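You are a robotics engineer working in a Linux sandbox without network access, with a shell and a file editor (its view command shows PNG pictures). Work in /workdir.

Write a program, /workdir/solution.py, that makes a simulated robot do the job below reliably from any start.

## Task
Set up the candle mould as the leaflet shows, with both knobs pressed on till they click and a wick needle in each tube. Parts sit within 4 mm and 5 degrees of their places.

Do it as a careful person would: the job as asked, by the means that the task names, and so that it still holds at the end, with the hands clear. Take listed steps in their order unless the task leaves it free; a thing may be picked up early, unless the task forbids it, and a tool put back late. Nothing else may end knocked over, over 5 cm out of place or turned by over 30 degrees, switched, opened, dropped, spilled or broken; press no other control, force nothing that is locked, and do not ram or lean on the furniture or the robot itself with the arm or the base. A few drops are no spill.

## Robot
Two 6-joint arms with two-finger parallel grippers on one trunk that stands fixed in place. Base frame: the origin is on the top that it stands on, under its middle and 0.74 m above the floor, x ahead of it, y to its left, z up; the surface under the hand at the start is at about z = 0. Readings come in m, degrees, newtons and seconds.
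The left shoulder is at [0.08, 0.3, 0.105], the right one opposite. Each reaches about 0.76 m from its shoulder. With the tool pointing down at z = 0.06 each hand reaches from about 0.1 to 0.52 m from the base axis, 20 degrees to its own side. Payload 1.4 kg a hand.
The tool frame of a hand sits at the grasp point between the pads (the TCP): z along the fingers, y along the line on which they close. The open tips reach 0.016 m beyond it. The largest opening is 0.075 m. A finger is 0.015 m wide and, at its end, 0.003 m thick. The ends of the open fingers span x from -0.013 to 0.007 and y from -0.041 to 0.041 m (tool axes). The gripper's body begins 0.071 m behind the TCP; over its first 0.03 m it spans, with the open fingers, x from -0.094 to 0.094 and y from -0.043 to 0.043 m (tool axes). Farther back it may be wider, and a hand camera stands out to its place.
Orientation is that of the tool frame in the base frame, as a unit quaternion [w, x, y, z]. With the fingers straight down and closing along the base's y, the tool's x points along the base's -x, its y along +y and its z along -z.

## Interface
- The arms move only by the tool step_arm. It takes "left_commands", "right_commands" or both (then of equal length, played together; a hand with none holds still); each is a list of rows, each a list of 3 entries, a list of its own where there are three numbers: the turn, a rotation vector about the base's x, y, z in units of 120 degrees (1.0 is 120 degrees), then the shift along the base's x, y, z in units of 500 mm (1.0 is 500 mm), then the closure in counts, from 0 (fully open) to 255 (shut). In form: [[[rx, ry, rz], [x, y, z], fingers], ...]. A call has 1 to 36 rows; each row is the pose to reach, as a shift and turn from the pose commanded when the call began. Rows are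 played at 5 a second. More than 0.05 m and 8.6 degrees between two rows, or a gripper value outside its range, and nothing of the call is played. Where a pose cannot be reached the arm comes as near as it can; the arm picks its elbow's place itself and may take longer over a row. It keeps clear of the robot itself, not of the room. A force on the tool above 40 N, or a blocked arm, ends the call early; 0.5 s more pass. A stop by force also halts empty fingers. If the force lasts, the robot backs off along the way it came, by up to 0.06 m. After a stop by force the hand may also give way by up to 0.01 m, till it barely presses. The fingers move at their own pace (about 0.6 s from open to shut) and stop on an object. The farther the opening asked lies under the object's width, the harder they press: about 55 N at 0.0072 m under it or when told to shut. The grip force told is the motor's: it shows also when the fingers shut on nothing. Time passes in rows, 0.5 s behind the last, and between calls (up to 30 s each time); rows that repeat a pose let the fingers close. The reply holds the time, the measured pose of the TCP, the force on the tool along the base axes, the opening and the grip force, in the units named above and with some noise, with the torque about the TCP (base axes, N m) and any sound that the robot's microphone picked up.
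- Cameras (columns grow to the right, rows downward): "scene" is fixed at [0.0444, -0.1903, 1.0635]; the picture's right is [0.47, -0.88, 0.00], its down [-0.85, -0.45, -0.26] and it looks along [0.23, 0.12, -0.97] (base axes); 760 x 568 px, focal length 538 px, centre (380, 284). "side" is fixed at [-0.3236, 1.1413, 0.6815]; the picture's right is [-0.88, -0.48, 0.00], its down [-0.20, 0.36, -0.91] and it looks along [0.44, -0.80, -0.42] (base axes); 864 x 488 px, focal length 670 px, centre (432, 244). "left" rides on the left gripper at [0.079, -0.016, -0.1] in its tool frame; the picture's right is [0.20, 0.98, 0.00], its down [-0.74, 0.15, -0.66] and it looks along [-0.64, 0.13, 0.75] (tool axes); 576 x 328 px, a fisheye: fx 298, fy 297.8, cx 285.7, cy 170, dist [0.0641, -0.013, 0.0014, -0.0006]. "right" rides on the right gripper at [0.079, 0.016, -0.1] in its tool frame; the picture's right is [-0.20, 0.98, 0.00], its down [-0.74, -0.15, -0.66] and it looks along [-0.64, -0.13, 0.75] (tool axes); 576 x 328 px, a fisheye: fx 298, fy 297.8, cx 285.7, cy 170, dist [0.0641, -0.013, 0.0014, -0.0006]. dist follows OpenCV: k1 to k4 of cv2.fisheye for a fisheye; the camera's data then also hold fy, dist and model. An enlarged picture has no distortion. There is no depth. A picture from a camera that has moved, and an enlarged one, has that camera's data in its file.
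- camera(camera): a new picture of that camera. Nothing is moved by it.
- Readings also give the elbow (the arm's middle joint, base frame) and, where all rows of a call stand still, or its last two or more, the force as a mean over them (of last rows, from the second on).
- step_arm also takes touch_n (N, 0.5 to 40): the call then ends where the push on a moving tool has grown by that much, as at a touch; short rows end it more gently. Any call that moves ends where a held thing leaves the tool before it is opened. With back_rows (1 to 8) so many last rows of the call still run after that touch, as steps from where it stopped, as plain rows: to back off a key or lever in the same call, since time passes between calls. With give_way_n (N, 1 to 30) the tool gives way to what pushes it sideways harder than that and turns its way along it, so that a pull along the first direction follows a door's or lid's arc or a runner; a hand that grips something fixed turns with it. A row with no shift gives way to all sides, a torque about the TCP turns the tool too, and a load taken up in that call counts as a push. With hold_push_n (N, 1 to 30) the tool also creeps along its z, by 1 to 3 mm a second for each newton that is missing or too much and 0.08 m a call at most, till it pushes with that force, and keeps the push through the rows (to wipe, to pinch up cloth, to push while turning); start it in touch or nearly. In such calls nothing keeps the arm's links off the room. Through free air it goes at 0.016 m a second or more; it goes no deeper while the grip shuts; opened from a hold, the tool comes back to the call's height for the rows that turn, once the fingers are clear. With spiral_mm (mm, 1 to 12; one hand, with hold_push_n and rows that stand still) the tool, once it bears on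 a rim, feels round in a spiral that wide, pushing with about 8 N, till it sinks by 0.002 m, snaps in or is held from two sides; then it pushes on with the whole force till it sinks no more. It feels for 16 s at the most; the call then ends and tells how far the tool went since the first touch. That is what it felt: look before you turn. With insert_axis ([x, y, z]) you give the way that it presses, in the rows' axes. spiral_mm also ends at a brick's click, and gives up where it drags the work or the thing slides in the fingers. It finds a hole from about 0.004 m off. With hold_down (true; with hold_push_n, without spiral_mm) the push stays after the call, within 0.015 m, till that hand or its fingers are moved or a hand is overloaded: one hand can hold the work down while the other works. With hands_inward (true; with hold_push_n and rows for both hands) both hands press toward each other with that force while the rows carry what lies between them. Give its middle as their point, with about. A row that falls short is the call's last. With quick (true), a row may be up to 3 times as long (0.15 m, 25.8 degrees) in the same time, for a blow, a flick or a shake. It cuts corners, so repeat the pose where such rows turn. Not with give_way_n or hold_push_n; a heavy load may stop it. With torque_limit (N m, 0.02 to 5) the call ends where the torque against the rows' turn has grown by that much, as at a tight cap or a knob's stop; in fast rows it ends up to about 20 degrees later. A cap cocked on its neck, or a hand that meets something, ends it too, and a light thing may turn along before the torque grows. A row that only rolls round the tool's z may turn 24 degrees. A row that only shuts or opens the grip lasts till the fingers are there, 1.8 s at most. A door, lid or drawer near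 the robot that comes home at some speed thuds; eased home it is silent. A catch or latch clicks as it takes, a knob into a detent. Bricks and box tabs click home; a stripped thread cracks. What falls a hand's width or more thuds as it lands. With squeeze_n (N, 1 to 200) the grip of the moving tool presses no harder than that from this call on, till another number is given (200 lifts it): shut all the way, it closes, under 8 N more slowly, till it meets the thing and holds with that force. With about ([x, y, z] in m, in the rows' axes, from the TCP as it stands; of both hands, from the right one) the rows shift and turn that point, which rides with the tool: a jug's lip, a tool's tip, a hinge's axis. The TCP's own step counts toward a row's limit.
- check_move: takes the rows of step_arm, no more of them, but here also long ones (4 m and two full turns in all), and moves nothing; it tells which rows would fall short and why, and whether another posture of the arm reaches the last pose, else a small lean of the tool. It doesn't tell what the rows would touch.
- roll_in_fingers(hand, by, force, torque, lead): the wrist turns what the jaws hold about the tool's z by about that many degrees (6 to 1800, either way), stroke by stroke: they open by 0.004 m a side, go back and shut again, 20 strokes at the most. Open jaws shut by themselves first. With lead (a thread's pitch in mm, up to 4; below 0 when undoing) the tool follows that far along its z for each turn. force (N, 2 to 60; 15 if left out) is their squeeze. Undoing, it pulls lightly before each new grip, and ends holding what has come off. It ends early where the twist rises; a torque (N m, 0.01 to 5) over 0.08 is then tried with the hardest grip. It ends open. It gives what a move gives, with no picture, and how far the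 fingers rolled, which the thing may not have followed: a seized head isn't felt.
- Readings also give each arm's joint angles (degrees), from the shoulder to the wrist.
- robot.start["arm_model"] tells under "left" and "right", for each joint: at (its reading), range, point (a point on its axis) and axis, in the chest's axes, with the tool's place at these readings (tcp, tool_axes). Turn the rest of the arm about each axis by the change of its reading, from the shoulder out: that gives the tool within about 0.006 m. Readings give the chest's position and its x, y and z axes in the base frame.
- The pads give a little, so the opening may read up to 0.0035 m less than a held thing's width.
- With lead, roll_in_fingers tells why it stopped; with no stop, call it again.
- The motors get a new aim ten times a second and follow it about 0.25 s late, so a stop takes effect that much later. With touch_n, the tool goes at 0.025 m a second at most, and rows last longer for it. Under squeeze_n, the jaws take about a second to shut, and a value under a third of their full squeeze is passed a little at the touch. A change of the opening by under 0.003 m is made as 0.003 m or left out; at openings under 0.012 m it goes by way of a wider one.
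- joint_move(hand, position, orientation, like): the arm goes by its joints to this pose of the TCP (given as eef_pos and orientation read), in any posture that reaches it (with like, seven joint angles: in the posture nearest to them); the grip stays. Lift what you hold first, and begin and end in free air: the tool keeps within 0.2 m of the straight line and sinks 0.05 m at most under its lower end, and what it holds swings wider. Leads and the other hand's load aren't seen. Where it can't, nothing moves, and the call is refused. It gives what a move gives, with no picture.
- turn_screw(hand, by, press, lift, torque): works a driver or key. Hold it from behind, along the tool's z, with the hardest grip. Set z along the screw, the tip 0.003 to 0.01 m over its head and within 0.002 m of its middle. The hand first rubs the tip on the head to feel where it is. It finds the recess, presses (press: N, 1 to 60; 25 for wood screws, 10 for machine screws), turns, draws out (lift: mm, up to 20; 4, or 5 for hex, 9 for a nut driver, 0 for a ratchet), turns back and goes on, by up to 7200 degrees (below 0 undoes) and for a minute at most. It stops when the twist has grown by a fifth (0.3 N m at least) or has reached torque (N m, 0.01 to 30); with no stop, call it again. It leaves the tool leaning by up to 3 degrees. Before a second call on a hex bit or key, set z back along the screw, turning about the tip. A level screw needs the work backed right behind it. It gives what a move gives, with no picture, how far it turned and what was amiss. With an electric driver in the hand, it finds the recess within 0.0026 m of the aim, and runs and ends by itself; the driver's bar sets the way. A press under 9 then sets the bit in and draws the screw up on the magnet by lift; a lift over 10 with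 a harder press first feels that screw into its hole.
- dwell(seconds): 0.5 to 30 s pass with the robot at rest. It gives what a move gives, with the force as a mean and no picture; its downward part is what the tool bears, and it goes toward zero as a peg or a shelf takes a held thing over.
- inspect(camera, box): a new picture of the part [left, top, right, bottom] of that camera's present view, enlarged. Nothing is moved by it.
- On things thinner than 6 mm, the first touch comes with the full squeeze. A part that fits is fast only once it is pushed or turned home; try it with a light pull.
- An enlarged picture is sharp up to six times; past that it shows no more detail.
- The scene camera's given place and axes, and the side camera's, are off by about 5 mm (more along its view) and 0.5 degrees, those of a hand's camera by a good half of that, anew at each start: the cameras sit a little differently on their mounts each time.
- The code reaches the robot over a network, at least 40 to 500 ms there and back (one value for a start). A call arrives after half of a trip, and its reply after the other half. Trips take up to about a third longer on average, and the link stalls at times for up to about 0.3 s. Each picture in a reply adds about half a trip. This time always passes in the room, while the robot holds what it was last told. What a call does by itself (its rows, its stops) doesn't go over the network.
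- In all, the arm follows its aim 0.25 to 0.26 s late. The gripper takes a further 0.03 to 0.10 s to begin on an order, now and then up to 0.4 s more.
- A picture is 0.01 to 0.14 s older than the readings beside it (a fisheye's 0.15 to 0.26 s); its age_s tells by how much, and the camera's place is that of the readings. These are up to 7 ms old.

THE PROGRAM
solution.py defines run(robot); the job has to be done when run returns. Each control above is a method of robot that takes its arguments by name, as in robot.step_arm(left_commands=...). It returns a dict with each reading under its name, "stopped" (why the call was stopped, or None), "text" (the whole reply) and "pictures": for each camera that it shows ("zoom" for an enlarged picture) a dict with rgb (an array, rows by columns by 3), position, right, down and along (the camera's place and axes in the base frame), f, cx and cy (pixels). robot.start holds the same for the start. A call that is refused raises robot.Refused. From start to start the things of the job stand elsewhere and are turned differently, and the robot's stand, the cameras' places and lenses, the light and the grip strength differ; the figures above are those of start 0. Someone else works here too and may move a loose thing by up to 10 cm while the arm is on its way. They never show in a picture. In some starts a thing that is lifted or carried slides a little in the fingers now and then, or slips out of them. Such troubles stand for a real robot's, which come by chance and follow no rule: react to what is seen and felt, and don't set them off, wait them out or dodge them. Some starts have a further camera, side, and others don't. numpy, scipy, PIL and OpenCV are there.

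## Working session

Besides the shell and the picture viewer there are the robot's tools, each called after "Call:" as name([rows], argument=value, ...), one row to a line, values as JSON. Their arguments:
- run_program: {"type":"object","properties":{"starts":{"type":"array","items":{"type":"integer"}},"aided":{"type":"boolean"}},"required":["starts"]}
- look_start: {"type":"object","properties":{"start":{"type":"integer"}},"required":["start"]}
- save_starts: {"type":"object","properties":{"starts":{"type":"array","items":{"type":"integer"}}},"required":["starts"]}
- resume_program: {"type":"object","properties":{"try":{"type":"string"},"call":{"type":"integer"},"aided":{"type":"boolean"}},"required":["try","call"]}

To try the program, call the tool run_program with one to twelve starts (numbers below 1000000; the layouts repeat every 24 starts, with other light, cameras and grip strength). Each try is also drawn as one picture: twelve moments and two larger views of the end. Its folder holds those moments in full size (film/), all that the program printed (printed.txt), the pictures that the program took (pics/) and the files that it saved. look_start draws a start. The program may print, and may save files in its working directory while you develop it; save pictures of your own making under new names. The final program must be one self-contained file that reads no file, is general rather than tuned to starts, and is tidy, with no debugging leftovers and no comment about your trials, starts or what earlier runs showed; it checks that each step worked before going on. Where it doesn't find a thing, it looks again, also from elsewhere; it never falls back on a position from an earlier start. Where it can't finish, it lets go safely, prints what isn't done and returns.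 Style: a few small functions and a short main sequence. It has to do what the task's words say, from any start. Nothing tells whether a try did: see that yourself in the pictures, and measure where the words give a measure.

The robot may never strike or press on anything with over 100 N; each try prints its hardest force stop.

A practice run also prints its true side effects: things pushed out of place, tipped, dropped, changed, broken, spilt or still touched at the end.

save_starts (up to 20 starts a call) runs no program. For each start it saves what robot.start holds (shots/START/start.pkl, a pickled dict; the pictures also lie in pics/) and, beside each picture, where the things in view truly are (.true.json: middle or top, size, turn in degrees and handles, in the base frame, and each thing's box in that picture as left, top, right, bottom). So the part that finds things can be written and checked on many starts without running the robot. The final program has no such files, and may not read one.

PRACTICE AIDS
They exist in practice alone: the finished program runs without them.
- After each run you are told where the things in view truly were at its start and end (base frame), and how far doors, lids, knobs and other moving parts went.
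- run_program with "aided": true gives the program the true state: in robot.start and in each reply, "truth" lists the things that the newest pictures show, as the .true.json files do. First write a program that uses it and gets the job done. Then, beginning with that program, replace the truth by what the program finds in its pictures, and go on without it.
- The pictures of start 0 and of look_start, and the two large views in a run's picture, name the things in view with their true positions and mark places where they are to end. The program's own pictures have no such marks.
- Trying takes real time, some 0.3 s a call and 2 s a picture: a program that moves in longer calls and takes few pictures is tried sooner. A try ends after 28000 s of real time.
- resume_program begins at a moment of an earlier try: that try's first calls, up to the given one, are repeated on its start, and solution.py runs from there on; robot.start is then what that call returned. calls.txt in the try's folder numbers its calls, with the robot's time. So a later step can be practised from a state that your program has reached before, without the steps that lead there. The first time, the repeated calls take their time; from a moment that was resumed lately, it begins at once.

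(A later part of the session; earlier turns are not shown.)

```bash
cd /workdir && cat src/a_geometry.py src/b_vision.py
```

```text
"""Sets up the candle mould: rack plate, two knobs, four tubes, four wick needles.

Lengths are in mm and poses are 4 x 4 matrices in the base frame. Each thing is a list of boxes and
cones; these shapes are fitted to the edges in the pictures and are the obstacles for the planner.
"""
from contextlib import suppress

import cv2
import numpy as np
from scipy.linalg import block_diag
from scipy.spatial.transform import Rotation

X, Y, Z = np.eye(3)


# ---------------------------------------------------------------- poses

def pose(place=(0, 0, 0), axes=np.eye(3)):
    place, axes = np.asarray(place, float), np.asarray(axes, float)
    result = np.zeros(np.broadcast_shapes(place.shape[:-1], axes.shape[:-2]) + (4, 4))
    result[..., :3, :3], result[..., :3, 3], result[..., 3, 3] = axes, place, 1
    return result


def shift(x=0, y=0, z=0):
    return pose(np.stack(np.broadcast_arrays(x, y, z), -1))


def turn(axis, degrees):
    angle = np.radians(degrees)
    i, j = (axis + 1) % 3, (axis + 2) % 3
    result = np.tile(np.eye(4), np.shape(angle) + (1, 1))
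    result[..., i, i] = result[..., j, j] = np.cos(angle)
    result[..., j, i], result[..., i, j] = np.sin(angle), -np.sin(angle)
    return result


def inverse(frame):
    axes = np.swapaxes(frame[..., :3, :3], -1, -2)
    return pose(-(axes @ frame[..., :3, 3:])[..., 0], axes)


def apply(frame, points):
    return np.asarray(points, float) @ np.swapaxes(frame[..., :3, :3], -1, -2) + (
        frame[..., :3, 3] if np.ndim(points) == 1 else frame[..., None, :3, 3])


def length(vectors):
    return np.linalg.norm(vectors, axis=-1)


def unit(vectors):
    return vectors / (length(vectors)[..., None] + 1e-12)


def twisted(frame, twist, pivot):
    """The frame, turned about the pivot by twist[3:] (radians) and shifted by twist[:3]."""
    spin = Rotation.from_rotvec(twist[..., 3:]).as_matrix()
    return pose(pivot + twist[..., :3] - spin @ pivot, spin) @ frame


def twist_between(start, end):
    spin = Rotation.from_matrix((end @ inverse(start))[..., :3, :3]).as_rotvec()
    return np.concatenate([(end - start)[..., :3, 3], spin], -1)


def along(direction, place):
    """A pose whose z is the direction, with its y level."""
    z = unit(np.asarray(direction, float))
    y = unit(np.cross(Z, z)) if abs(z[2]) < 0.99999 else Y
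    return pose(place, np.c_[np.cross(y, z), y, z])


# ---------------------------------------------------------------- shapes

TABLE, WOOD, PALE, GREEN, BLACK, HOLE, BORE, RED, BLUE, WHITE, CORK, STEEL, UNKNOWN = range(13)
# each colour against the table's, in log units: brightness, red over green, green over blue, and their spreads
TONES = np.array([[0, 0, 0, 0.2, 0.022, 0.025], [0.08, 0.19, 0.2, 0.27, 0.04, 0.06],
                  [0.47, 0.06, 0.15, 0.2, 0.05, 0.055], [-0.36, -0.15, -0.06, 0.2, 0.03, 0.03],
                  [-0.6, -0.06, -0.09, 0.17, 0.025, 0.03], [-1.2, -0.09, -0.08, 0.3, 0.07, 0.07],
                  [-0.56, -0.01, -0.04, 0.3, 0.07, 0.07], [-0.22, 0.62, -0.04, 0.25, 0.2, 0.05],
                  [-0.14, -0.29, -0.49, 0.22, 0.07, 0.08], [0.7, -0.07, -0.06, 0.28, 0.045, 0.055],
                  [0.2, 0.15, 0.18, 0.28, 0.07, 0.07], [0.1, -0.07, -0.07, 0.4, 0.03, 0.035],
                  [-0.5, -0.1, -0.15, 0.3, 0.05, 0.05]], np.float32)
TONE_MIX = np.array([[1 / 3, 1, 0], [1 / 3, -1, 1], [1 / 3, 0, -1]], np.float32)

# a finger in the tool's axes, as (z, least x, most x, thickness)
FINGER = [(-72, -96, 10, 29), (-58, -92, 9, 29), (-40, -50, 8, 16.5), (-16, -30, 6.7, 8.6), (16, -5.6, 5.4, 2.9)]


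def loft(sections, colour, round_=False):
    """Solids that join the given level sections: (z, middle x, middle y, half width in x, half width in y)."""
    return [np.r_[low, high, round_, colour] for low, high in zip(sections, sections[1:]) if high[0] > low[0]]


def box(x, y, z0, z1, half_x, half_y, colour):
    return loft([(z, x, y, half_x, half_y) for z in (z0, z1)], colour)


def lathe(profile, colour, x=0, y=0):
    """Cones round an upright axis, through the given (height, radius) pairs."""
    return loft([(z, x, y, radius, radius) for z, radius in profile], colour, True)


def discs(places, z, radius, colour):
    return [row for x, y in places for row in lathe([(z - 0.2, radius), (z + 0.2, radius)], colour, x, y)]


def tube_shape(radius):
    return (lathe([(0, 3), (28.5, radius), (118, radius)], STEEL)
            + discs([(0, 0)], 118, radius - 2.5, HOLE))


def needle_shape(radius, colour):
    return (lathe([(0, 1), (5, 2), (75.5, 2)], WHITE)
            + lathe([(75.5, radius - 6.7), (78.2, radius - 4.2), (85, radius - 4.2)], CORK)
            + lathe([(85, radius), (89, radius), (89, 7.4), (105, 7.4), (108, 6)], colour))


def holder_shape(x, y):
    return box(x, y, 0, 8, 58, 72, GREEN) + box(x, y, 8, 50, 58, 58, GREEN)


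def finger_shape(gap, colour, sections=FINGER):
    return [row for side in (-1, 1) for row in loft(
        [(z, (back + front) / 2, side * (gap + thick) / 2, (front - back) / 2, thick / 2)
         for z, back, front, thick in sections], colour)]


PEG_Y, THICK_Y, SLIM_Y = 108, 24, 69
POST_TOP, PEG_TOP, PLATE_TOP, TUBE_FOOT, NEST_FLOOR = 75, 100, 87, 10, 8
THICK_NESTS, SLIM_NESTS = [(43, 228), (43, 292)], [(-21, 228), (-21, 292)]
NEEDLE_NESTS = [(x, y) for x in (18, 82) for y in (-292, -228)]
SHAPES = {
    'base': box(0, 0, 0, 8, 40, 145, WOOD) + box(0, 0, 8, 20, 30, 125, WOOD)
    + discs([(0, y) for y in (-SLIM_Y, -THICK_Y, THICK_Y, SLIM_Y)], 20, 7, HOLE)
    + [row for y in (-PEG_Y, PEG_Y) for row in box(0, y, 20, POST_TOP, 21.5, 10.5, WOOD)
       + lathe([(POST_TOP, 4), (PEG_TOP - 3, 4), (PEG_TOP, 2.7)], PALE, 0, y)],
    'tube holder': holder_shape(11, 260) + discs(THICK_NESTS, 50, 17, HOLE) + discs(SLIM_NESTS, 50, 13.5, HOLE),
    'needle holder': holder_shape(50, -260) + discs(NEEDLE_NESTS, 50, 3.3, HOLE),
    'plate rest': box(-102, -47, 0, 11.5, 32, 6, GREEN) + box(-102, 47, 0, 11.5, 32, 6, GREEN)
    + box(-102, 0, 0, 3, 8, 41, GREEN),
    'leaflet': loft([(0, -95, 0, 1.5, 210), (265, 54, 0, 1.5, 210)], WHITE)
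    + loft([(0, 2, 0, 94, 208), (240, 45, 0, 1, 208)], UNKNOWN),
    'plate': box(0, 0, 0, 12, 24, 125, PALE) + discs([(0, -PEG_Y), (0, PEG_Y)], 12, 4.4, BORE)
    + discs([(0, -THICK_Y), (0, THICK_Y)], 12, 16.1, BORE) + discs([(0, -SLIM_Y), (0, SLIM_Y)], 12, 12.6, BORE),
    'knob': lathe([(0, 8.7), (15.5, 8.7), (15.5, 12.9), (25.5, 12.9), (30, 8.5)], BLACK),
    'thick tube': tube_shape(15.5),
    'slim tube': tube_shape(12),
    'red needle': needle_shape(16.5, RED),
    'blue needle': needle_shape(13, BLUE),
}
FIXTURES = ['base', 'tube holder', 'needle holder', 'plate rest']
SHAPES['fixtures'] = [row for name in FIXTURES for row in SHAPES[name]]
CORNERS = np.array([[-1, -1], [1, -1], [1, 1], [-1, 1]])


class Thing:
    """A shape at a pose."""

    def __init__(self, name, frame, shape=None):
        self.name, self.frame = name, frame
        self.shape = np.array(SHAPES[name] if shape is None else shape, float)
        self.low, self.high = self.shape[:, :5], self.shape[:, 5:10]
        self.round, self.colour = self.shape[:, 10] > 0, self.shape[:, 11].astype(int)
        self.slope = (self.high - self.low) / (self.high - self.low)[:, :1]
        ends = np.vstack([self.low, self.high])
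        self.least = np.r_[(ends[:, 1:3] - ends[:, 3:]).min(0), ends[:, 0].min()]
        self.most = np.r_[(ends[:, 1:3] + ends[:, 3:]).max(0), ends[:, 0].max()]
        self.spacing = np.clip(length(self.most - self.least) / 80, 1.2, 4)

    def at(self, frame):
        return Thing(self.name, frame, self.shape)

    @property
    def middle(self):
        return apply(self.frame, (self.least + self.most) / 2)

    @property
    def axis(self):
        return self.frame[:3, 2]

    def distance(self, points, beyond=1e3):
        """Signed distance of the points from the surface; only a lower bound where it is over beyond."""
        local = apply(inverse(self.frame), points)
        result = np.maximum(self.least - local, local - self.most).max(-1)
        near, solid = result < beyond, self.high[:, 0] - self.low[:, 0] > 0.5
        low, high, slope, round_ = self.low[solid], self.high[solid], self.slope[solid], self.round[solid]
        x, y, z = local[near].T[..., None]
        rise = np.clip(z, low[:, 0], high[:, 0]) - low[:, 0]
        mid_x, mid_y, half_x, half_y = (low[:, k] + slope[:, k] * rise for k in range(1, 5))
        dx, dy = abs(x - mid_x), abs(y - mid_y)
        gaps = ((np.where(round_, np.hypot(dx, dy), dx) - half_x) / np.hypot(1, abs(slope[:, 1]) + abs(slope[:, 3])),
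                np.where(round_, -1e3, dy - half_y), np.maximum(low[:, 0] - z, z - high[:, 0]))
        outside = np.sqrt(sum(np.maximum(gap, 0) ** 2 for gap in gaps))
        result[near] = (outside + np.minimum(np.maximum(np.maximum(*gaps[:2]), gaps[2]), 0)).min(-1)
        return result

    def hit(self, eye, rays):
        """For each ray: the distance to the thing, the colour there and the upward part of the normal.

        Seen at a glancing angle, a hole shows its wall and is not dark.
        """
        start, way = apply(inverse(self.frame), eye), rays @ self.frame[:3, :3] + 1e-9
        level = self.low + self.slope * (start[2] - self.low[:, :1])
        offset, ones = start[:2] - level[:, 1:3], np.ones((len(level), 1))
        normals = np.array([sign * ones * Z for sign in (-1, 1)] + [
            sign * np.eye(3)[k] - (sign * self.slope[:, 1 + k] + self.slope[:, 3 + k])[:, None] * Z
            for k in (0, 1) for sign in (-1, 1)])
        room = np.array([start[2] - self.low[:, 0], self.high[:, 0] - start[2]]
                        + [level[:, 3 + k] - sign * offset[:, k] for k in (0, 1) for sign in (-1, 1)])
        rate = way @ normals.transpose(0, 2, 1)
        cuts = room[:, None] / rate
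        growth, radius = way[:, 2:] * self.slope[:, 3], level[:, 3]
        qa = (way[:, :2] ** 2).sum(1)[:, None] - growth ** 2 + 1e-12
        qb = way[:, :2] @ offset.T - radius * growth
        root = qb * qb - qa * ((offset ** 2).sum(1) - radius ** 2)
        enter, leave = ((-qb + sign * np.sqrt(np.maximum(root, 0))) / qa for sign in (-1, 1))
        enter = np.where(~self.round | ((qa < 0) & (growth < 0)), -1e9, np.where(root < 0, 1e9, enter))
        leave = np.where(~self.round | ((qa < 0) & (growth > 0)), 1e9, leave)
        entries = np.r_[np.where(rate < 0, cuts, -1e9), enter[None]]
        near, face = entries.max(0), entries.argmax(0)
        near[(near > np.minimum(np.where(rate > 0, cuts, 1e9).min(0), leave)) | (near < 0)] = 1e6
        rows, first = np.arange(len(rays)), near.argmin(1)
        near, face = near[rows, first], face[rows, first]
        outward = np.c_[unit(offset[first] + way[:, :2] * near[:, None]), -self.slope[first, 3]]
        normal = unit(np.where(face[:, None] == 6, outward, normals[face % 6, first]))
        colour = self.colour[first]
        return near, np.where((colour == HOLE) & (abs(way[:, 2]) < 0.25), STEEL, colour), normal @ self.frame[2, :3]

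    def outline(self, eye, spacing):
        """Points on the thing's edges and silhouettes as seen from the eye, and their tangents."""
        eye, lines, rings = apply(inverse(self.frame), eye), [], set()
        for low, high, slope, round_ in zip(self.low, self.high, self.slope, self.round):
            sides = CORNERS
            if round_:
                rings |= {tuple(high), tuple(low if high[0] - low[0] > 0.5 else high)}
                away = eye[:2] - low[1:3]
                ratio = (low[3] + slope[3] * (eye[2] - low[0])) / (length(away) + 1e-9)
                if abs(ratio) >= 1 or high[0] - low[0] < 2:
                    continue
                angle = np.arctan2(away[1], away[0]) + np.array([-1, 1]) * np.arccos(ratio)
                sides = np.c_[np.cos(angle), np.sin(angle)]
            foot, top = (np.c_[end[1:3] + sides * end[3:], np.full(len(sides), end[0])] for end in (low, high))
            lines += zip(foot, top)
            if not round_:
                lines += [*zip(foot, np.roll(foot, 1, 0)), *zip(top, np.roll(top, 1, 0))]
        points, tangents = [], []
        for start, end in lines:
            count = max(int(length(end - start) / spacing), 1)
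            points.append(start + np.outer((np.arange(count) + 0.5) / count, end - start))
            tangents.append(np.tile(unit(end - start), (count, 1)))
        for z, x, y, radius, _ in sorted(rings):
            angle = np.linspace(0, 2 * np.pi, int(8 * radius / spacing) + 6, endpoint=False)
            points.append(np.c_[x + radius * np.cos(angle), y + radius * np.sin(angle), z + 0 * angle])
            tangents.append(np.c_[-np.sin(angle), np.cos(angle), 0 * angle])
        return apply(self.frame, np.vstack(points)), np.vstack(tangents) @ self.frame[:3, :3].T

    def balls(self):
        """Middles and radii of balls that roughly fill the shape, in its own axes."""
        balls = []
        for low, high in zip(self.low, self.high):
            if high[0] - low[0] > 0.5:
                radius = min(low[3] + high[3], low[4] + high[4], max(high[0] - low[0], 6)) / 2
                count = int(np.ceil((high[0] - low[0]) / max(1.5 * radius, 5)))
                for z, x, y, half_x, half_y in low + np.outer((np.arange(count) + 0.5) / count, high - low):
                    size = min(half_x, half_y, radius * 1.3)
                    across = [np.linspace(size - half, half - size, int(np.ceil((half - size) / max(size, 3))) + 1)
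                              for half in (half_x, half_y)]
                    spots = np.array([(dx, dy) for dx in across[0] for dy in across[1]])
                    if high[3] == high[4]:
                        spots *= np.minimum((half_x - size) / (length(spots) + 1e-9), 1)[:, None]
                    balls += [(x + dx, y + dy, z, size) for dx, dy in spots]
        return np.array(balls)


def batches(rows, size):
    return [rows[start:start + size] for start in range(0, len(rows), size)]


def cast(things, eye, rays):
    """Distance, colour, shade and index of the first thing on each ray; the table's index is -1."""
    near = np.where(rays[:, 2] < -1e-5, -eye[2] / np.minimum(rays[:, 2], -1e-5), 1e5)
    colour, upward, which = np.full(len(rays), TABLE), np.ones(len(rays)), np.full(len(rays), -1)
    for index, thing in enumerate(things):
        close = length(np.cross(rays, thing.middle - eye)) < length(thing.most - thing.least) / 2
        for rows in batches(np.flatnonzero(close), 3000):
            distance, own, normal = thing.hit(eye, rays[rows])
            first = distance < np.minimum(near[rows], 1e5)
            rows = rows[first]
            near[rows], colour[rows], upward[rows], which[rows] = distance[first], own[first], normal[first], index
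    return near, colour, 0.27 * (upward - 1), which


# ---------------------------------------------------------------- fitting shapes to pictures

class View:
    """An undistorted picture and the pose of its camera."""

    def __init__(self, picture):
        self.rgb, self.f = picture['rgb'], picture['f']
        self.centre = np.array([picture['cx'], picture['cy']]) - 0.5
        self.size = np.array(self.rgb.shape[1::-1])
        axes = np.array([picture[name] for name in ('right', 'down', 'along')]).T
        self.frame = pose(1000 * np.asarray(picture['position']), Rotation.from_matrix(axes).as_matrix())
        self.tone = np.log(self.rgb.astype(np.float32) + 25)

    @property
    def eye(self):
        return self.frame[:3, 3]

    def project(self, points):
        local = apply(inverse(self.frame), points)
        return self.centre + self.f * local[..., :2] / np.maximum(local[..., 2:], 1)

    def rays(self, pixels):
        return unit(np.c_[(pixels - self.centre) / self.f, np.ones(len(pixels))]) @ self.frame[:3, :3].T

    def shows(self, pixels, border=4):
        return ((pixels > border) & (pixels < self.size - 1 - border)).all(-1)

    def slopes(self, pixels, blur):
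        """The gradients along columns and rows at these pixels, as the height of the step that they stand for."""
        margin = 3 * blur + 2
        low = np.clip(pixels.min((0, 1)) - margin, 0, self.size - 8).astype(int)
        high = np.maximum(pixels.max((0, 1)) + margin, low + 8).astype(int)
        soft = cv2.GaussianBlur(self.tone[low[1]:high[1], low[0]:high[0]], (0, 0), blur)
        return [sample(cv2.Sobel(soft, -1, *order, scale=np.hypot(blur, 1) * 2.5 / 8), pixels - low)
                for order in ((1, 0), (0, 1))]


def sample(image, pixels):
    return cv2.remap(image, pixels.astype(np.float32), None, cv2.INTER_LINEAR)


class Edges:
    """The edges of some things that a view should show, each with the change of colour across it.

    That change is unsure on shiny steel and against the leaflet or the room; there any change counts.
    """

    def __init__(self, view, things, others, spacing):
        outlines = [thing.outline(view.eye, spacing) for thing in things]
        points, tangents = (np.vstack(part) for part in zip(*outlines))
        pixels = view.project(points)
        inside = view.shows(pixels) & ((points - view.eye) @ view.frame[:3, 2] > 25)
        points, tangents, pixels = points[inside], tangents[inside], pixels[inside]
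        normals = unit(view.project(points + 0.1 * tangents) - pixels) @ [[0, 1], [-1, 0]]
        depth = length(points - view.eye)
        step = normals * np.maximum(1.2, 0.45 * view.f / depth)[:, None]
        rays = view.rays(np.vstack([pixels - step, pixels + step]))
        near, colour, shade, which = (part.reshape(2, -1) for part in cast(things + others, view.eye, rays))
        contrast = np.diff(TONES[colour, :3] @ np.linalg.inv(TONE_MIX) + shade[..., None], axis=0)[0]
        own = (which >= 0) & (which < len(things))
        beyond = length(view.eye + rays.reshape(2, -1, 3) * near[..., None] - 300 * X) > 600
        unsure = ((colour == STEEL) | (~own & ((colour == WHITE) | beyond))).any(0) & (colour != HOLE).all(0)
        clear = np.where(unsure, (colour[0] != colour[1]) | (abs(near[0] - near[1]) > 15), length(contrast) > 0.15)
        keep = clear & (near.min(0) > depth - np.where(own.all(0), 5, 7)) & own.any(0) & (colour != UNKNOWN).all(0)
        self.view, self.points, self.normals = view, points[keep], normals[keep].astype(np.float32)
        self.contrast, self.unsure = unit(contrast[keep]).astype(np.float32), unsure[keep]
        self.weight = np.where(unsure, 1, np.clip(length(contrast) / 0.6, 0.3, 1))[keep]

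    def strength(self, pixels, blur):
        """How well the picture shows each edge at these pixels (trials by edges)."""
        across = sum(slope * self.normals[:, axis, None] for axis, slope in enumerate(self.view.slopes(pixels, blur)))
        return np.where(self.unsure, length(across), (across * self.contrast).sum(-1))

    def motion(self, twists, pivot):
        """How each of the twists moves the edges in the picture."""
        moves = twists[:, None, :3] + np.cross(twists[:, None, 3:], self.points - pivot)
        return (self.view.project(self.points + moves * 0.01) - self.view.project(self.points)) / 0.01


def rough_search(edges, freedom, pivot, trials):
    """The mix of the freedom's twists that lays the edges best on the picture, by annealed sampling."""
    random = np.random.default_rng(0)
    pixels, motion = edges.view.project(edges.points), edges.motion(freedom, pivot)
    sway = np.sqrt((motion ** 2).sum(-1).mean(-1))
    tries = random.normal(size=(trials, len(freedom))) * 1.2
    tries[0] = 0

    def scores(mixes):
        strength = edges.strength(pixels + np.tensordot(mixes, motion, 1), blur)
        return strength / (abs(strength) + 0.25) @ edges.weight / edges.weight.sum() - 0.004 * (mixes ** 2).sum(1)

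    for blur in [size for size in (8, 5, 3, 2) if size < length(sway) / 2] + [1.2, 1.2]:
        best = tries[np.argsort(-np.hstack([scores(batch) for batch in batches(tries, 700)]))[:24]]
        spread = np.minimum(blur / (sway + 1e-9), 1) * random.choice([0.25, 0.6], (600, 1))
        tries = np.vstack([best, best[np.arange(600) ** 2 * 24 // 600 ** 2] + random.normal(size=spread.shape) * spread])
    return best[0]


def nearest_edges(edges, pixels, reach):
    """For each edge, the offset along its normal of the best step in the picture, and that step's height."""
    offsets = np.arange(-reach - 1, reach + 1.1, 0.5)
    strength = edges.strength(pixels + offsets[:, None, None] * edges.normals, 0.9)
    before, middle, after = strength[:-2], strength[1:-1], strength[2:]
    peaks = np.where((middle > before) & (middle >= after), np.maximum(middle, 0), 0)
    nearness = np.exp(-0.5 * (offsets[1:-1, None] / reach) ** 2)
    best = (peaks / (peaks + 0.3) * nearness).argmax(0), np.arange(len(pixels))
    bend = np.minimum(before[best] - 2 * middle[best] + after[best], -1e-6)
    return offsets[1:-1][best[0]] + np.clip(0.25 * (before[best] - after[best]) / bend, -0.3, 0.3), peaks[best]


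class Fit:
    """Moves some things together, by a mix of the freedom's twists, till their edges lie on the view's.

    motion is the move found, quality the share of edges that the picture bears out, seen the length of edge
    in view, and information the inverse covariance of the mix as the picture alone gives it.
    """

    def __init__(self, view, things, others, freedom, pivot, spacing=3, trials=2000):
        self.mix, self.information = np.zeros(len(freedom)), np.zeros((len(freedom),) * 2)
        self.motion, self.quality, self.seen = np.eye(4), 0, 0
        for stage, reaches in enumerate(([], [5, 3], [3, 2, 2, 1.5])):
            placed = [thing.at(self.motion @ thing.frame) for thing in things]
            self.edges = edges = Edges(view, placed, others, spacing * (1.6 if stage == 0 else 1))
            if len(edges.points) < 8:
                return
            if stage == 0 and trials:
                self.mix = rough_search(edges, freedom, pivot, trials)
            start, pixels = self.mix, view.project(edges.points)
            motion = edges.motion(freedom, apply(self.motion, pivot))
            jacobian = (motion * edges.normals).sum(-1).T
            for reach in reaches:
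                offset, height = nearest_edges(edges, pixels + np.tensordot(self.mix - start, motion, 1), reach)
                weight = edges.weight * height / (height + 0.15) / (1 + (2.5 * offset / reach) ** 2) ** 2
                self.information = jacobian.T * weight @ jacobian
                self.mix = self.mix + np.linalg.solve(self.information + np.eye(len(freedom)),
                                                      jacobian.T * weight @ offset - self.mix)
            self.motion = twisted(np.eye(4), self.mix @ freedom, pivot)
        self.found = (abs(offset) < 1.3) & (height > 0.1)
        self.quality, self.seen = np.average(self.found, weights=edges.weight), edges.weight.sum() * spacing


def freedom(place, degrees, axes=np.eye(3)):
    """Twists as large as the expected errors of a pose: shifts along the axes and turns about them."""
    sizes = np.r_[np.broadcast_to(place, 3), np.radians(np.broadcast_to(degrees, 3))]
    return (np.kron(np.eye(2), axes.T) * sizes[:, None])[sizes > 0]


class Belief:
    """All that is known only roughly, as one Gaussian. Each unknown is scaled to a first spread of one."""

    def __init__(self):
        self.mean, self.spread = np.zeros(0), np.zeros((0, 0))

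    def block(self, size):
        """Adds so many unknowns and tells where they stand."""
        self.mean, self.spread = np.r_[self.mean, np.zeros(size)], block_diag(self.spread, np.eye(size))
        return slice(len(self.mean) - size, len(self.mean))

    def forget(self, block, keep=0):
        scale = np.ones(len(self.mean))
        scale[block] = keep
        self.mean, self.spread = self.mean * scale, self.spread * np.outer(scale, scale) + np.diag(1 - scale ** 2)

    def observe(self, view, cameras, places, shape, others, needed=0.5, slack=freedom(0.15, 0.05), trials=2000):
        """Learns from the edges of a shape in a view, and tells how well they fit (0 if not as well as needed).

        cameras and places give the poses of the camera and of the shape for any values of the unknowns,
        and others gives the things round about.
        """
        prior = self.mean
        for count in (trials, 0):
            states = self.mean + 1e-3 * np.eye(len(prior) + 1, len(prior), -1)
            eyes, frames = np.broadcast_arrays(cameras(states), places(states), states[:, :1, None])[:2]
            view.frame, thing = eyes[0], Thing('sought', frames[0], shape)
            pivot = shift(*thing.middle)
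            effect = 1e3 * twist_between(pivot, (eyes[0] @ inverse(eyes) @ frames @ inverse(frames[0]) @ pivot)[1:])
            room = np.linalg.cholesky(effect.T @ self.spread @ effect + slack.T @ slack).T
            fit = Fit(view, [thing], others(), room, thing.middle, thing.spacing, count)
            if fit.quality < needed * (0.7 if count else 1):
                self.mean, view.frame = prior, cameras(prior)
                return 0
            effect, trust = effect @ np.linalg.inv(room), fit.information / 5
            gain = self.spread @ effect @ np.linalg.inv(trust + np.eye(6))
            self.mean = prior + gain @ ((trust + np.eye(6) / 5) @ fit.mix - trust @ ((prior - self.mean) @ effect))
        spread = self.spread - gain @ trust @ effect.T @ self.spread
        self.spread, view.frame = (spread + spread.T) / 2, cameras(self.mean)
        return fit.quality
```

```bash
cd /workdir && cat src/c_kinematics.py src/d_search.py src/e_arm.py
```

```text
# ---------------------------------------------------------------- the arms' build

SIDES = {'left': -1, 'right': 1}
JOINT_RANGE = np.array([[-148, -88, 2, -88, 2, -118], [173, 118, 175, 88, 178, 118]])
JOINT_AXES, JOINT_ZERO = (2, 1, 1, 1, 2, 0), np.array([0, 0, 90, 0, 90, 0])
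LINKS = np.array([[20, 0, 0], [0, 0, 264], [245, 0, 60], [74, 0, 0], [0, 0, 0], [166.3, 0, -44]])
CARRY, PARK = np.array([0, -5, 80, 72, 90, 0]), np.array([-88, -5, 85, 60, 90, 0])


def shoulder(side):
    return np.array([60, -300 * side, 105])


def joint_signs(side):
    return np.array([side, 1, 1, 1, -side, side])


def links(side, joints, foot=np.eye(4)):
    """The poses of the six links, each at its joint, and last the pose of the tool."""
    angles = (joints - JOINT_ZERO) * joint_signs(side)
    frame, frames = foot @ pose(shoulder(side)), []
    for k, axis in enumerate(JOINT_AXES):
        frames.append(frame @ turn(axis, angles[..., k]))
        frame = frames[-1] @ pose(LINKS[k])
    return frames + [frame @ turn(1, 90)]


def joints_for(side, tool):
    """The joint angles that give the tool's pose, and how far they keep from a stretched or folded arm."""
    last = tool @ turn(1, -90)
    wrist = apply(last, -LINKS[5]) - shoulder(side)
    yaw = np.degrees(np.arctan2(wrist[..., 1], wrist[..., 0]))
    axes = turn(2, -yaw) @ last
    pitch = (np.arctan2(-axes[..., 2, 0], axes[..., 0, 0]) + 2) % (2 * np.pi) - 2
    sway, roll = np.arcsin(np.clip(axes[..., 1, 0], -1, 1)), np.arctan2(-axes[..., 1, 2], axes[..., 1, 1])
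    out = length(wrist[..., :2]) - LINKS[0, 0] - LINKS[3, 0] * np.cos(pitch)
    up = wrist[..., 2] + LINKS[3, 0] * np.sin(pitch)
    upper, fore = length(LINKS[1:3])
    bend = np.arccos(np.clip((out ** 2 + up ** 2 - upper ** 2 - fore ** 2) / (2 * upper * fore), -1, 1))
    lean = np.arctan2(out, up) - np.arctan2(fore * np.sin(bend), upper + fore * np.cos(bend))
    elbow = bend - np.arctan2(LINKS[2, 0], LINKS[2, 2])
    joints = np.degrees(np.stack([np.radians(yaw), lean, elbow, pitch - lean - elbow, sway, roll], -1))
    joints = joints * joint_signs(side) + JOINT_ZERO
    return joints, np.minimum(length(wrist[..., :2]) / 4, np.degrees(bend)) - 20


def joint_margin(joints):
    return (np.minimum(joints - JOINT_RANGE[0], JOINT_RANGE[1] - joints) - [0, 0, 0, 0, 12, 0]).min(-1)


def camera_place(side):
    return np.array([79, 16 * side, -100])


def hand_shape(side):
    """The gripper behind the fingers, with its camera, in the tool's axes."""
    return (box(-32, 0, -96, -72, 52, 50, UNKNOWN) + box(-80, 0, -122, -96, 15, 17, UNKNOWN)
            + lathe([(-166, 31), (-96, 31)], UNKNOWN, -44, 0))


def hand_balls(side, gap):
    camera = [(x, 16 * side * (x + 15) / 100, -126 + (x + 15) / 8, 7) for x in range(-5, 70, 12)]
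    body = [(x, y, -84, 15) for x in (-68, -42, -16, 8) for y in (-37, -12, 12, 37)]
    wrist = [(-44, 0, z, 32) for z in (-110, -135)] + [(-80, 0, -108, 19), (88, 16 * side, -113, 21)]
    return np.vstack([Thing('fingers', np.eye(4), finger_shape(gap, UNKNOWN)).balls(), camera, body, wrist])


LINK_BALLS = [(1, np.array([(0, 0, z, 46) for z in (130, 195, 264)])),
              (2, np.array([(x, 0, 60, 42) for x in (20, 75, 130, 185, 245)])),
              (3, np.array([(20, 0, 10, 42), (74, 0, 25, 38), (74, 0, -15, 34), (30, 0, 45, 30)]))]


def stand_things():
    """The robot's fixed parts: the camera pole and the feet of the arms."""
    pole = lathe([(0, 52), (100, 52)], UNKNOWN) + loft([(100, 0, 0, 28, 28), (640, -108, 0, 30, 30)], UNKNOWN)
    feet = [row for y in (-300, 300) for row in box(60, y, 0, 6, 38, 102, UNKNOWN)
            + lathe([(6, 52), (135, 52)], UNKNOWN, 62, y)]
    return [Thing('pole', np.eye(4), pole), Thing('feet', np.eye(4), feet)]


# the room round the arms' feet into which the robot does not let a hand go
KEEP_OUT = Thing('feet', np.eye(4), [row for y in (-300, 300) for row in box(60, y, 0, 40, 53, 117, UNKNOWN)
                                     + lathe([(0, 62), (145, 62)], UNKNOWN, 62, y)])


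def arm_things(side, frames, gap):
    """An arm as things that hide what is behind them and are in the way."""
    upright = turn(1, 90)
    return [Thing('arm', frames[1], box(0, 0, -35, 300, 42, 50, UNKNOWN)),
            Thing('arm', frames[2], box(125, 0, 0, 95, 155, 44, UNKNOWN)),
            Thing('arm', frames[3] @ upright, box(-12, 0, -35, 110, 55, 42, UNKNOWN)),
            Thing('arm', frames[6], hand_shape(side) + finger_shape(gap, UNKNOWN)
                  + box(45, 12 * side, -135, -95, 62, 20, UNKNOWN))]


def clearance(things, frames, balls, beyond=30, table=0):
    """For each frame, the least distance of its balls from the things and from a table of that height."""
    points = apply(frames, balls[:, :3])
    least = (points[..., 2] - balls[:, 3]).min(-1) - table
    for thing in things:
        least = np.minimum(least, (thing.distance(points, beyond + balls[:, 3].max()) - balls[:, 3]).min(-1))
    return least


def arm_clearance(frames, things, balls, beyond=30, table=0):
    """For each posture, the least distance of the arm and the tool's balls from the things and the upper arm."""
    own = apply(inverse(frames[1]) @ frames[6], balls[:, :3])
    least = (length(own - np.clip(own[..., 2:], 0, LINKS[1, 2]) * Z) - balls[:, 3] - 40).min(-1)
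    for link, spots in LINK_BALLS:
        least = np.minimum(least, clearance(things, frames[link], spots, beyond, table))
    return np.minimum(least, clearance(things + [KEEP_OUT], frames[6], balls, beyond, table))


def steps_between(side, start, end, most=30):
    """Postures from one to the other, such that the tool goes at most so many mm and 7 degrees a step."""
    tool = links(side, np.linspace(start, end, 13))[6]
    spin = Rotation.from_matrix(tool[1:, :3, :3] @ tool[:-1, :3, :3].transpose(0, 2, 1)).magnitude()
    pace = max(length(np.diff(tool[:, :3, 3], axis=0)).max() / most, np.degrees(spin.max()) / 7)
    return np.linspace(start, end, int(12 * pace) + 2)[1:]


def route(arm, start, goal, things, balls, room=25):
    """Postures that lead from start to goal and keep clear of the things, or None."""
    random, side = np.random.default_rng(0), arm.side
    ends = arm_clearance(arm.links(np.array([start, goal])), things, balls)
    known = {}

    def free(one, other):
        key = (*one, *other)
        if key not in known:
            path = steps_between(side, one, other, 20)
            tool = links(side, np.vstack([path, start, goal]))[6][:, :3, 3]
            needed = np.minimum(room, (ends - 2 + 0.15 * length(tool[:-2, None] - tool[-2:])).min(1))
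            known[key] = (arm_clearance(arm.links(path), things, balls) >= needed).all()
        return known[key]

    def raised(joints):
        share = random.uniform(0, 1, (40, 1)) * [0, 1, 1, 1, 0, 0]
        tries = joints + share * (CARRY - joints) + random.normal(size=(40, 6)) * [8, 12, 14, 12, 6, 6]
        return [joints] + list(tries[(joint_margin(tries) > 3) & (tries[:, 2] > 40)])

    options = [[start, one, other, goal] for one in raised(start) for other in raised(goal)]
    for corners in sorted(options, key=lambda way: length(np.diff(way, axis=0) * [1, 1, 1, 0.6, 0.5, 0.3]).sum()):
        legs = [(one, other) for one, other in zip(corners, corners[1:]) if (one != other).any()]
        if all(free(*leg) for leg in legs[:1] + legs[:0:-1]):
            return np.vstack([start] + [steps_between(side, *leg) for leg in legs])
    return None


# ---------------------------------------------------------------- finding things in a picture

LYING, UPRIGHT, UPENDED = turn(1, 90), np.eye(4), turn(1, 180)
# for each kind of thing: the colour that it is sought by, and the ways in which it can rest
LOOKS = {'fixtures': (WOOD, [UPRIGHT]), 'leaflet': (WHITE, [UPRIGHT]), 'plate': (PALE, [UPRIGHT]),
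         'knob': (BLACK, [UPRIGHT, LYING, UPENDED]),
         'thick tube': (STEEL, [LYING, UPRIGHT, UPENDED]), 'slim tube': (STEEL, [LYING, UPRIGHT, UPENDED]),
         'red needle': (RED, [turn(1, 80)]), 'blue needle': (BLUE, [turn(1, 82)])}
PASSES_FOR = [(STEEL, WHITE, 1), (STEEL, BLACK, 0.5), (PALE, WOOD, 0.8), (PALE, CORK, 1), (WOOD, CORK, 1),
              (BORE, BLACK, 1), (BORE, HOLE, 1), (BORE, GREEN, 0.7), (HOLE, BLACK, 0.8)]
YAWS = {'leaflet': range(-42, 43, 6), 'plate': range(0, 180, 6)}
SKY = np.array([300, 0, 1e5])


def on_table(name, stance):
    """The thing in that stance on the bare table, with its middle over the origin."""
    thing = Thing(name, stance)
    return thing.at(shift(*-thing.middle[:2], -thing.outline(SKY, 3)[0][:, 2].min()) @ stance)


def rested(thing, pivot, eye, supports):
    """The thing, tilted about the pivot and moved along the line of sight till it lies lowest on the supports."""
    offsets = np.arange(-160, 161, 2)
    grid = np.stack(np.meshgrid(offsets, offsets, [0], indexing='ij'), -1).reshape(-1, 3) + pivot * [1, 1, 0]
    sky = pivot * [1, 1, 0] + 2e4 * Z
    rays = unit(grid - sky)
    heights = (sky[2] + cast(supports, sky, rays)[0] * rays[:, 2]).reshape(len(offsets), -1)
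    heights = cv2.erode(heights.astype(np.float32), np.ones((3, 3)))
    skin = thing.outline(sky, 5)[0] - pivot
    level = along(thing.frame[:3, 1] if thing.name == 'plate' else thing.axis, pivot)[:3, 1]
    tilts = np.arange(-24, 25, 1.5) if 'needle' not in thing.name else np.arange(-30, 70, 1.5)
    turns = [pitch * level + roll * np.cross(level, Z) for pitch in tilts
             for roll in (tilts if thing.name == 'plate' else [0])]
    spins = pose((0, 0, 0), Rotation.from_rotvec(turns, degrees=True).as_matrix())
    points, sight, lift = apply(spins, skin), (pivot - eye) / (pivot - eye)[2], np.zeros(len(spins))
    for _ in range(2):
        cells = np.clip((points[..., :2] + lift[:, None, None] * sight[:2] + 161) // 2, 0, 160).astype(int)
        lift = (heights[cells[..., 0], cells[..., 1]] - points[..., 2] - pivot[2]).max(1)
    best = np.argmin(lift + apply(spins, thing.middle - pivot)[:, 2])
    return thing.at(pose(pivot + lift[best] * sight) @ spins[best] @ pose(-pivot) @ thing.frame)


def local_table(tones, bare, blur):
    """The table's own tone at each pixel, with its sheen and part of its shadows."""
    overall = np.median(tones[bare if bare.sum() > 200 else bare | True], 0)
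    table, bare = overall + 0 * tones, bare & (tones[..., 0] < overall[0] + 0.4)
    for _ in range(3):
        weight = (bare * np.exp(-0.5 * (((tones - table) / (2 * TONES[TABLE, 3:])) ** 2).sum(-1)))[..., None]
        sums = cv2.GaussianBlur(np.concatenate([(tones - overall) * weight, weight], -1), (0, 0), blur)
        table = overall + sums[..., :3] / (sums[..., 3:] + 0.03)
    return (table - (table - overall) * [0.5, 0, 0]).astype(np.float32)


class Search:
    """Looks for things in a view, in which the known things are already accounted for."""

    def __init__(self, view, known, misses=()):
        self.view, self.known, self.misses = view, list(known), misses
        self.pixels = np.stack(np.meshgrid(*(np.arange(0.5, size - 1, 2) for size in view.size)), -1)
        self.coarse = self.pixels[::2, ::2] + 1
        rays = view.rays(self.coarse.reshape(-1, 2))
        near, colour, _, _ = cast(self.known, view.eye, rays)
        bare = ((colour == TABLE) & self.on_bench(view.eye + rays * near[:, None])).reshape(self.coarse.shape[:2])
        tones = sample(cv2.GaussianBlur(view.tone, (0, 0), 0.9), self.pixels) @ TONE_MIX
        table = local_table(tones[::2, ::2], bare, 8 * view.f / np.median(near))
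        tones -= cv2.resize(table, tones.shape[1::-1])
        self.likeness = np.stack([(1 + (((tones - tone[:3]) / tone[3:]) ** 2).sum(-1) / 8) ** -5.5 / tone[3:].prod()
                                  for tone in TONES[:UNKNOWN]], -1)
        self.likeness /= self.likeness.max(-1, keepdims=True)
        for colour, other, share in PASSES_FOR:
            self.likeness[..., colour] = np.maximum(self.likeness[..., colour], share * self.likeness[..., other])
        self.unexplained = self.likeness.copy()
        self.account(self.known)

    def on_bench(self, points):
        """Which points lie in front of the robot and, once the base is known, round about it."""
        middle = next((thing.middle for thing in self.known if thing.name == 'base'), None)
        return (points[:, 0] > -20) & (length(points) < 850 if middle is None else length(points - middle) < 590)

    def account(self, things):
        """Takes away the colours that these things explain or hide. Nothing on the robot is red."""
        _, colour, _, which = cast(things, self.view.eye, self.view.rays(self.coarse.reshape(-1, 2)))
        colour[np.isin(which, [k for k, thing in enumerate(things) if thing.name == 'leaflet'])] = -1
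        for kind in set(colour) - {TABLE}:
            mask = cv2.dilate((colour == kind).astype(np.float32).reshape(self.coarse.shape[:2]), np.ones((3, 3)))
            mask = cv2.resize(mask, self.likeness.shape[1::-1])
            on = mask > 0
            share = 1 if kind < 0 else np.arange(UNKNOWN) != RED if kind == UNKNOWN else self.likeness[on, kind, None]
            self.unexplained[on] *= 1 - mask[on, None] * share

    def add(self, thing):
        self.known.append(thing)
        self.account([thing])

    def pattern(self, thing):
        """Points on the thing and just beside it, with their colours and their weights for or against it."""
        corners = self.view.project(thing.outline(self.view.eye, 20)[0])
        low, high = corners.min(0), corners.max(0)
        step = np.sqrt((high - low).prod()) / 18
        pixels = np.stack(np.meshgrid(*(np.arange(a - 2 * step, b + 2 * step, step) for a, b in zip(low, high))), -1)
        rays = self.view.rays(pixels.reshape(-1, 2))
        near, colour, _ = thing.hit(self.view.eye, rays)
        spread = cv2.erode(near.reshape(pixels.shape[:2]), np.ones((5, 5))).ravel()
        on, beside = (near < 1e5) & (colour != UNKNOWN), (near > 1e5) & (spread < 1e5)
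        points = self.view.eye + rays * np.where(on, near, spread)[:, None]
        weights = on / max(on.sum(), 1) - 0.7 * beside / max(beside.sum(), 1)
        return points[on | beside], np.where(on, colour, LOOKS[thing.name][0])[on | beside], weights[on | beside]

    def match(self, points, colours, likeness):
        """How well the picture at the points (..., points, 3) passes for these colours."""
        pixels = self.view.project(points)
        column, row = np.moveaxis(np.clip(pixels // 2, 0, self.view.size // 2 - 1).astype(int), -1, 0)
        return likeness[row, column, colours] * self.view.shows(pixels, 0)

    def seeds(self, model):
        """The middle of the model's coloured spot, and places on the table where the picture shows such a spot."""
        view, colour = self.view, LOOKS[model.name][0]
        spot = Thing(model.name, model.frame, model.shape[model.colour == colour])
        girth = np.median(spot.most - spot.least)
        width = girth * view.f / view.eye[2] / 2
        soft, wide = (cv2.blur(self.unexplained[..., colour], (int(size) | 1,) * 2)
                      for size in (width / 2, 4 * width))
        _, blobs, boxes, _ = cv2.connectedComponentsWithStats((soft > 0.2).astype(np.uint8))
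        small = length(boxes[:, 2:4]) < width * max(2.5 * length(spot.most - spot.least) / girth, 10)
        rays = view.rays(self.pixels[(soft - wide > 0.22) & small[blobs]])
        places = view.eye + rays * ((spot.middle[2] - view.eye[2]) / np.minimum(rays[:, 2], -1e-3))[:, None]
        return spot.middle, np.random.default_rng(0).permutation(places[self.on_bench(places)])[:900, :2]

    def guesses(self, name, stance, count):
        """The likeliest poses of such a thing in that stance on the table, each with its coloured spot."""
        random, model = np.random.default_rng(0), on_table(name, stance)
        spot, seeds = self.seeds(model)
        if not len(seeds):
            return []
        model, options = model.at(shift(*-spot[:2]) @ model.frame), []

        def scores(frames, like):
            points, colours, weights = self.pattern(model.at(like @ model.frame))
            return self.match(apply(frames @ inverse(like), points), colours, self.unexplained) @ weights

        for yaw in [0] if model.round.all() and abs(stance[2, 2]) == 1 else YAWS.get(name, range(0, 360, 12)):
            marks = scores(shift(*seeds.T) @ turn(2, yaw), shift(*np.median(seeds, 0)) @ turn(2, yaw))
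            options += [(marks[k], *seeds[k], yaw) for k in np.argsort(-marks)[:200]]
        options, found = np.array(sorted(options, reverse=True))[:, 1:], []
        size = max(length((model.most - model.least)[:2]), 60)
        while len(options) and len(found) < count:
            place = options[0]
            options = options[(length(options[:, :2] - place[:2]) > min(size / 3, 30))
                              | (abs((options[:, 2] - place[2] + 180) % 360 - 180) > 40)]
            for spread in (1, 0.6, 0.3):
                tries = place + random.normal(size=(200, 3)) * [size / 20, size / 20, 5] * spread
                marks = scores(shift(*tries.T[:2]) @ turn(2, tries[:, 2]), shift(*place[:2]) @ turn(2, place[2]))
                place = tries[np.argsort(-marks)[:6]].mean(0)
            if marks.max() < 0.15:
                break
            found.append((model.at(shift(*place[:2]) @ turn(2, place[2]) @ model.frame), np.r_[place[:2], spot[2]]))
        return found

    def others(self, thing):
        return [other for other in self.known if other is not thing]

    def in_sight(self, thing, others):
        """The points of the thing's pattern that nothing hides, their colours, and their share of the whole."""
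        points, colours, weights = self.pattern(thing)
        away = points - self.view.eye
        shown = (weights > 0) & self.view.shows(self.view.project(points))
        shown &= cast(others, self.view.eye, unit(away))[0] > length(away) - 3
        return points[shown], colours[shown], weights[shown].sum()

    def check(self, thing, room, trials=600):
        """The thing fitted within the freedom room, and how surely it is there; less so where one was missed."""
        others = self.others(thing)
        fit = Fit(self.view, [thing], others, room, thing.middle, 1.4 * thing.spacing, trials)
        thing = thing.at(fit.motion @ thing.frame)
        points, colours, share = self.in_sight(thing, others)
        if len(points) < 5:
            return thing, 0
        colouring = self.match(points, colours, self.likeness).mean()
        missed = sum(miss.name == thing.name and length(miss.middle - thing.middle) < 15 for miss in self.misses)
        return thing, fit.quality * min(1, 0.2 + 1.3 * colouring) * min(1, 0.4 + 1.5 * share) - 0.1 * missed

    def lacks(self, thing):
        """Whether one of the known things should be in plain sight and is not."""
        return self.in_sight(thing, self.others(thing))[2] > 0.5 and self.check(thing, freedom(2, 2))[1] < 0.25

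    def find(self, name):
        """The best fit of one more such thing on the table, and how sure it is."""
        results, supports = [(None, 0)], [thing for thing in self.known if thing.name in SHAPES]
        for rank, stance in enumerate(LOOKS[name][1]):
            for thing, spot in self.guesses(name, stance, 3 if rank or name in ('fixtures', 'leaflet') else 10):
                if name in ('fixtures', 'leaflet'):
                    thing = self.check(thing, freedom([12, 12, 0], [0, 0, 3]), 3000)[0]
                    results.append(self.check(thing, freedom([3, 3, 5 if name == 'fixtures' else 0], [0, 0, 0.7])))
                    continue
                for room in (freedom([3, 3, 0], [0, 0, 6]), freedom([1.5, 1.5, 0.3], [1, 1, 2])):
                    spot = apply(inverse(thing.frame), spot)
                    if abs(thing.axis[2]) < 0.999 or name == 'plate':
                        thing = rested(thing, apply(thing.frame, spot), self.view.eye, supports)
                    thing, sure = self.check(thing, room)
                    spot = apply(thing.frame, spot)
                solids = [other for other in self.known if other.name != 'arm']
                sunk = -clearance(solids, thing.frame, thing.balls(), table=-1e3)
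                results.append((thing, sure - 0.05 * rank - np.clip(0.05 * (sunk - 5), 0, 0.5)))
        return max(results, key=lambda result: result[1])


# ---------------------------------------------------------------- moving an arm

# how far an arm may differ from its readings: for each joint its zero, its sag under the hand, its backlash and
# its play from move to move (degrees); then the poses of the arm's foot and of the hand's camera (mm, radians)
ARM_ERRORS = np.array([[0.3, 0.5, 0.5, 2.5, 1.2, 3], [0, 0.1, 0.1, 0.3, 0.3, 0.3], [0.12, 0.05, 0.05, 0.12, 0.12, 0.12],
                       [0.08, 0.05, 0.05, 0.07, 0.07, 0.07], [14, 10, 3, 0.006, 0.022, 0.012],
                       [3, 3, 3, 0.0045, 0.0045, 0.0045]])
WIDEST, MOST_LEAD = 75, 3.5


class Trouble(Exception):
    """A step did not work."""


class Arm:
    """One arm. Postures are joint readings; poses are where the links truly are, as far as that is known."""

    def __init__(self, robot, name, belief):
        self.robot, self.name, self.side, self.belief = robot, name, SIDES[name], belief
        self.block = belief.block(ARM_ERRORS.size)
        self.joints, self.lead, self.drag, self.opening = np.zeros(6), np.zeros(6), 0, WIDEST
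        self.sounds, self.failures = '', []
        self.read(robot.start)
        self.aim = self.joints

    def read(self, reply):
        place, (w, *xyz) = reply[self.name + '_eef_pos'], reply[self.name + '_orientation']
        joints = joints_for(self.side, pose(1000 * np.array(place), Rotation.from_quat([*xyz, w]).as_matrix()))[0]
        self.belief.forget(np.arange(18, 24) + self.block.start, np.exp(-abs(joints - self.joints) / 3))
        self.joints, self.gap = joints, 1000 * reply[self.name + '_finger_gap']
        self.force = np.array(reply[self.name + '_force'])
        self.sounds += str(reply.get('heard') or '')

    def errors(self, states=None):
        values = (self.belief.mean if states is None else states)[..., self.block]
        return np.moveaxis(values.reshape(*values.shape[:-1], 6, 6) * ARM_ERRORS, -2, 0)

    def bend(self, joints, errors):
        """By how much the joints truly stand beyond these readings."""
        frames = links(self.side, joints)
        weight = apply(frames[6], [-30, 0, -105])
        lever = np.stack([np.cross(frame[..., :3, axis], frame[..., :3, 3] - weight)[..., 2]
                          for frame, axis in zip(frames, JOINT_AXES)], -1) * joint_signs(self.side)
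        load = np.tanh(lever / 5) + self.drag * np.eye(6)[0]
        return errors[0] + errors[1] * lever / 100 + errors[2] * load + errors[3]

    def foot(self, errors):
        return twisted(np.eye(4), errors[4], shoulder(self.side))

    def links(self, joints, states=None):
        errors = self.errors(states)
        return links(self.side, joints + self.bend(joints, errors), self.foot(errors))

    def solve(self, tool):
        """The postures that truly give these poses, and how many degrees they keep from any limit."""
        errors = self.errors()
        true, margin = joints_for(self.side, inverse(self.foot(errors)) @ tool)
        joints = true - self.bend(true - errors[0], errors)
        return joints, np.minimum(margin, joint_margin(joints))

    def tool(self, states=None):
        return self.links(self.joints, states)[6]

    def things(self):
        return arm_things(self.side, self.links(self.joints), self.gap)

    def picture(self, box=(75, 0, 500, 270)):
        """A view from the hand's camera, and the function that gives that camera's true pose."""
        self.read(self.robot.dwell(seconds=0.5))
        view = View(self.robot.inspect(camera=self.name, box=list(box))['pictures']['zoom'])
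        mount = inverse(links(self.side, self.joints)[6]) @ view.frame
        return view, lambda states: self.tool(states) @ twisted(mount, self.errors(states)[5], mount[:3, 3])

    def command(self, aims):
        """Sends these postures as the motors' aims."""
        aims = np.clip(aims, *JOINT_RANGE)
        aims = np.vstack([steps_between(self.side, *pair, 35) for pair in zip([self.aim, *aims], aims)])
        fingers = int(round(255 * (1 - self.opening / WIDEST)))
        for rows in batches(aims, 24):
            twists = twist_between(links(self.side, self.aim)[6], links(self.side, rows)[6])
            commands = [[(twist[3:] / np.radians(120)).tolist(), (twist[:3] / 500).tolist(), fingers] for twist in twists]
            try:
                reply = self.robot.step_arm(**{self.name + '_commands': commands})
            except self.robot.Refused as refusal:
                raise Trouble(f'a move of the {self.name} arm was refused: {refusal}') from None
            self.read(reply)
            self.aim = rows[-1]
            if reply['stopped'] or 'out of reach' in reply['text']:
                self.aim, self.lead = self.joints, np.zeros(6)
                raise Trouble(f'the {self.name} arm {reply["stopped"] or "fell short"}')

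    def follow(self, path, gain=0.7):
        """Goes through these postures, and learns how far the aims have to lead the soft joints."""
        for change in np.diff(np.r_[self.joints[0], path[:, 0]]):
            self.drag = np.clip(self.drag + np.sign(change) * (change / 0.15) ** 2, -1, 1)
        self.command(path + self.lead)
        self.lead = np.clip(self.lead + gain * (path[-1] - self.joints), -MOST_LEAD, MOST_LEAD)

    def can_reach(self, tool):
        return self.solve(tool)[1] > -3

    def reach(self, tool, gain=0.7):
        self.follow(steps_between(self.side, self.aim - self.lead, self.solve(tool)[0], 15), gain)

    def glide(self, goal, step=12, gain=0.7, strain=35):
        """Moves the tool in a straight line, so many mm a call, and tells whether it got there.

        It eases off where it is held back till its aim is strain mm ahead of it, or till it pushes hard.
        """
        start, lead, wound = self.tool(), self.lead, 0
        twist = twist_between(start, goal)
        count, way = int(max(length(twist[:3]) / step, np.degrees(length(twist[3:])) / 4)) + 1, unit(twist[:3])
        for share in np.arange(1, count + 12) / count:
            tool = twisted(start, min(share, 1) * twist, start[:3, 3])
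            if not self.can_reach(tool):
                return False
            self.reach(tool, gain)
            behind = (tool - self.tool())[:3, 3] @ way
            if share >= 1 and behind < 3:
                return True
            if behind + wound > strain or (behind > 2 and -self.force @ way > 22) or (share >= 1 and not gain):
                break
            lead, wound = (self.lead, 0) if behind < 2 else (lead, wound + gain * behind)
        self.lead = lead
        self.reach(pose(-behind * way) @ tool, 0)
        return False

    def rise(self, height, *how):
        return self.glide(shift(z=height) @ self.tool(), *how)

    def miss(self, goal, points=np.zeros((1, 3))):
        """How far these points, which ride with the tool, are from their goal; height counts less."""
        return length((apply(self.tool(), points) - apply(goal, points)) * [1, 1, 0.4]).max()

    def settle(self, goal, within, tries, points=np.zeros((1, 3))):
        """Corrects the tool's pose in free air till the points are so near to their places."""
        lead = self.lead
        for _ in range(tries if self.can_reach(goal) else 0):
            if self.miss(goal, points) > within:
                self.reach(goal, 0.5)
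        if self.miss(goal, points) > within + 3:
            self.lead = lead
            self.reach(self.tool(), 0)
            raise Trouble(f'the {self.name} hand does not get to its place')

    def set_fingers(self, opening):
        self.opening = np.clip(opening, 0, WIDEST)
        self.command(np.array([self.aim] * 2))
```

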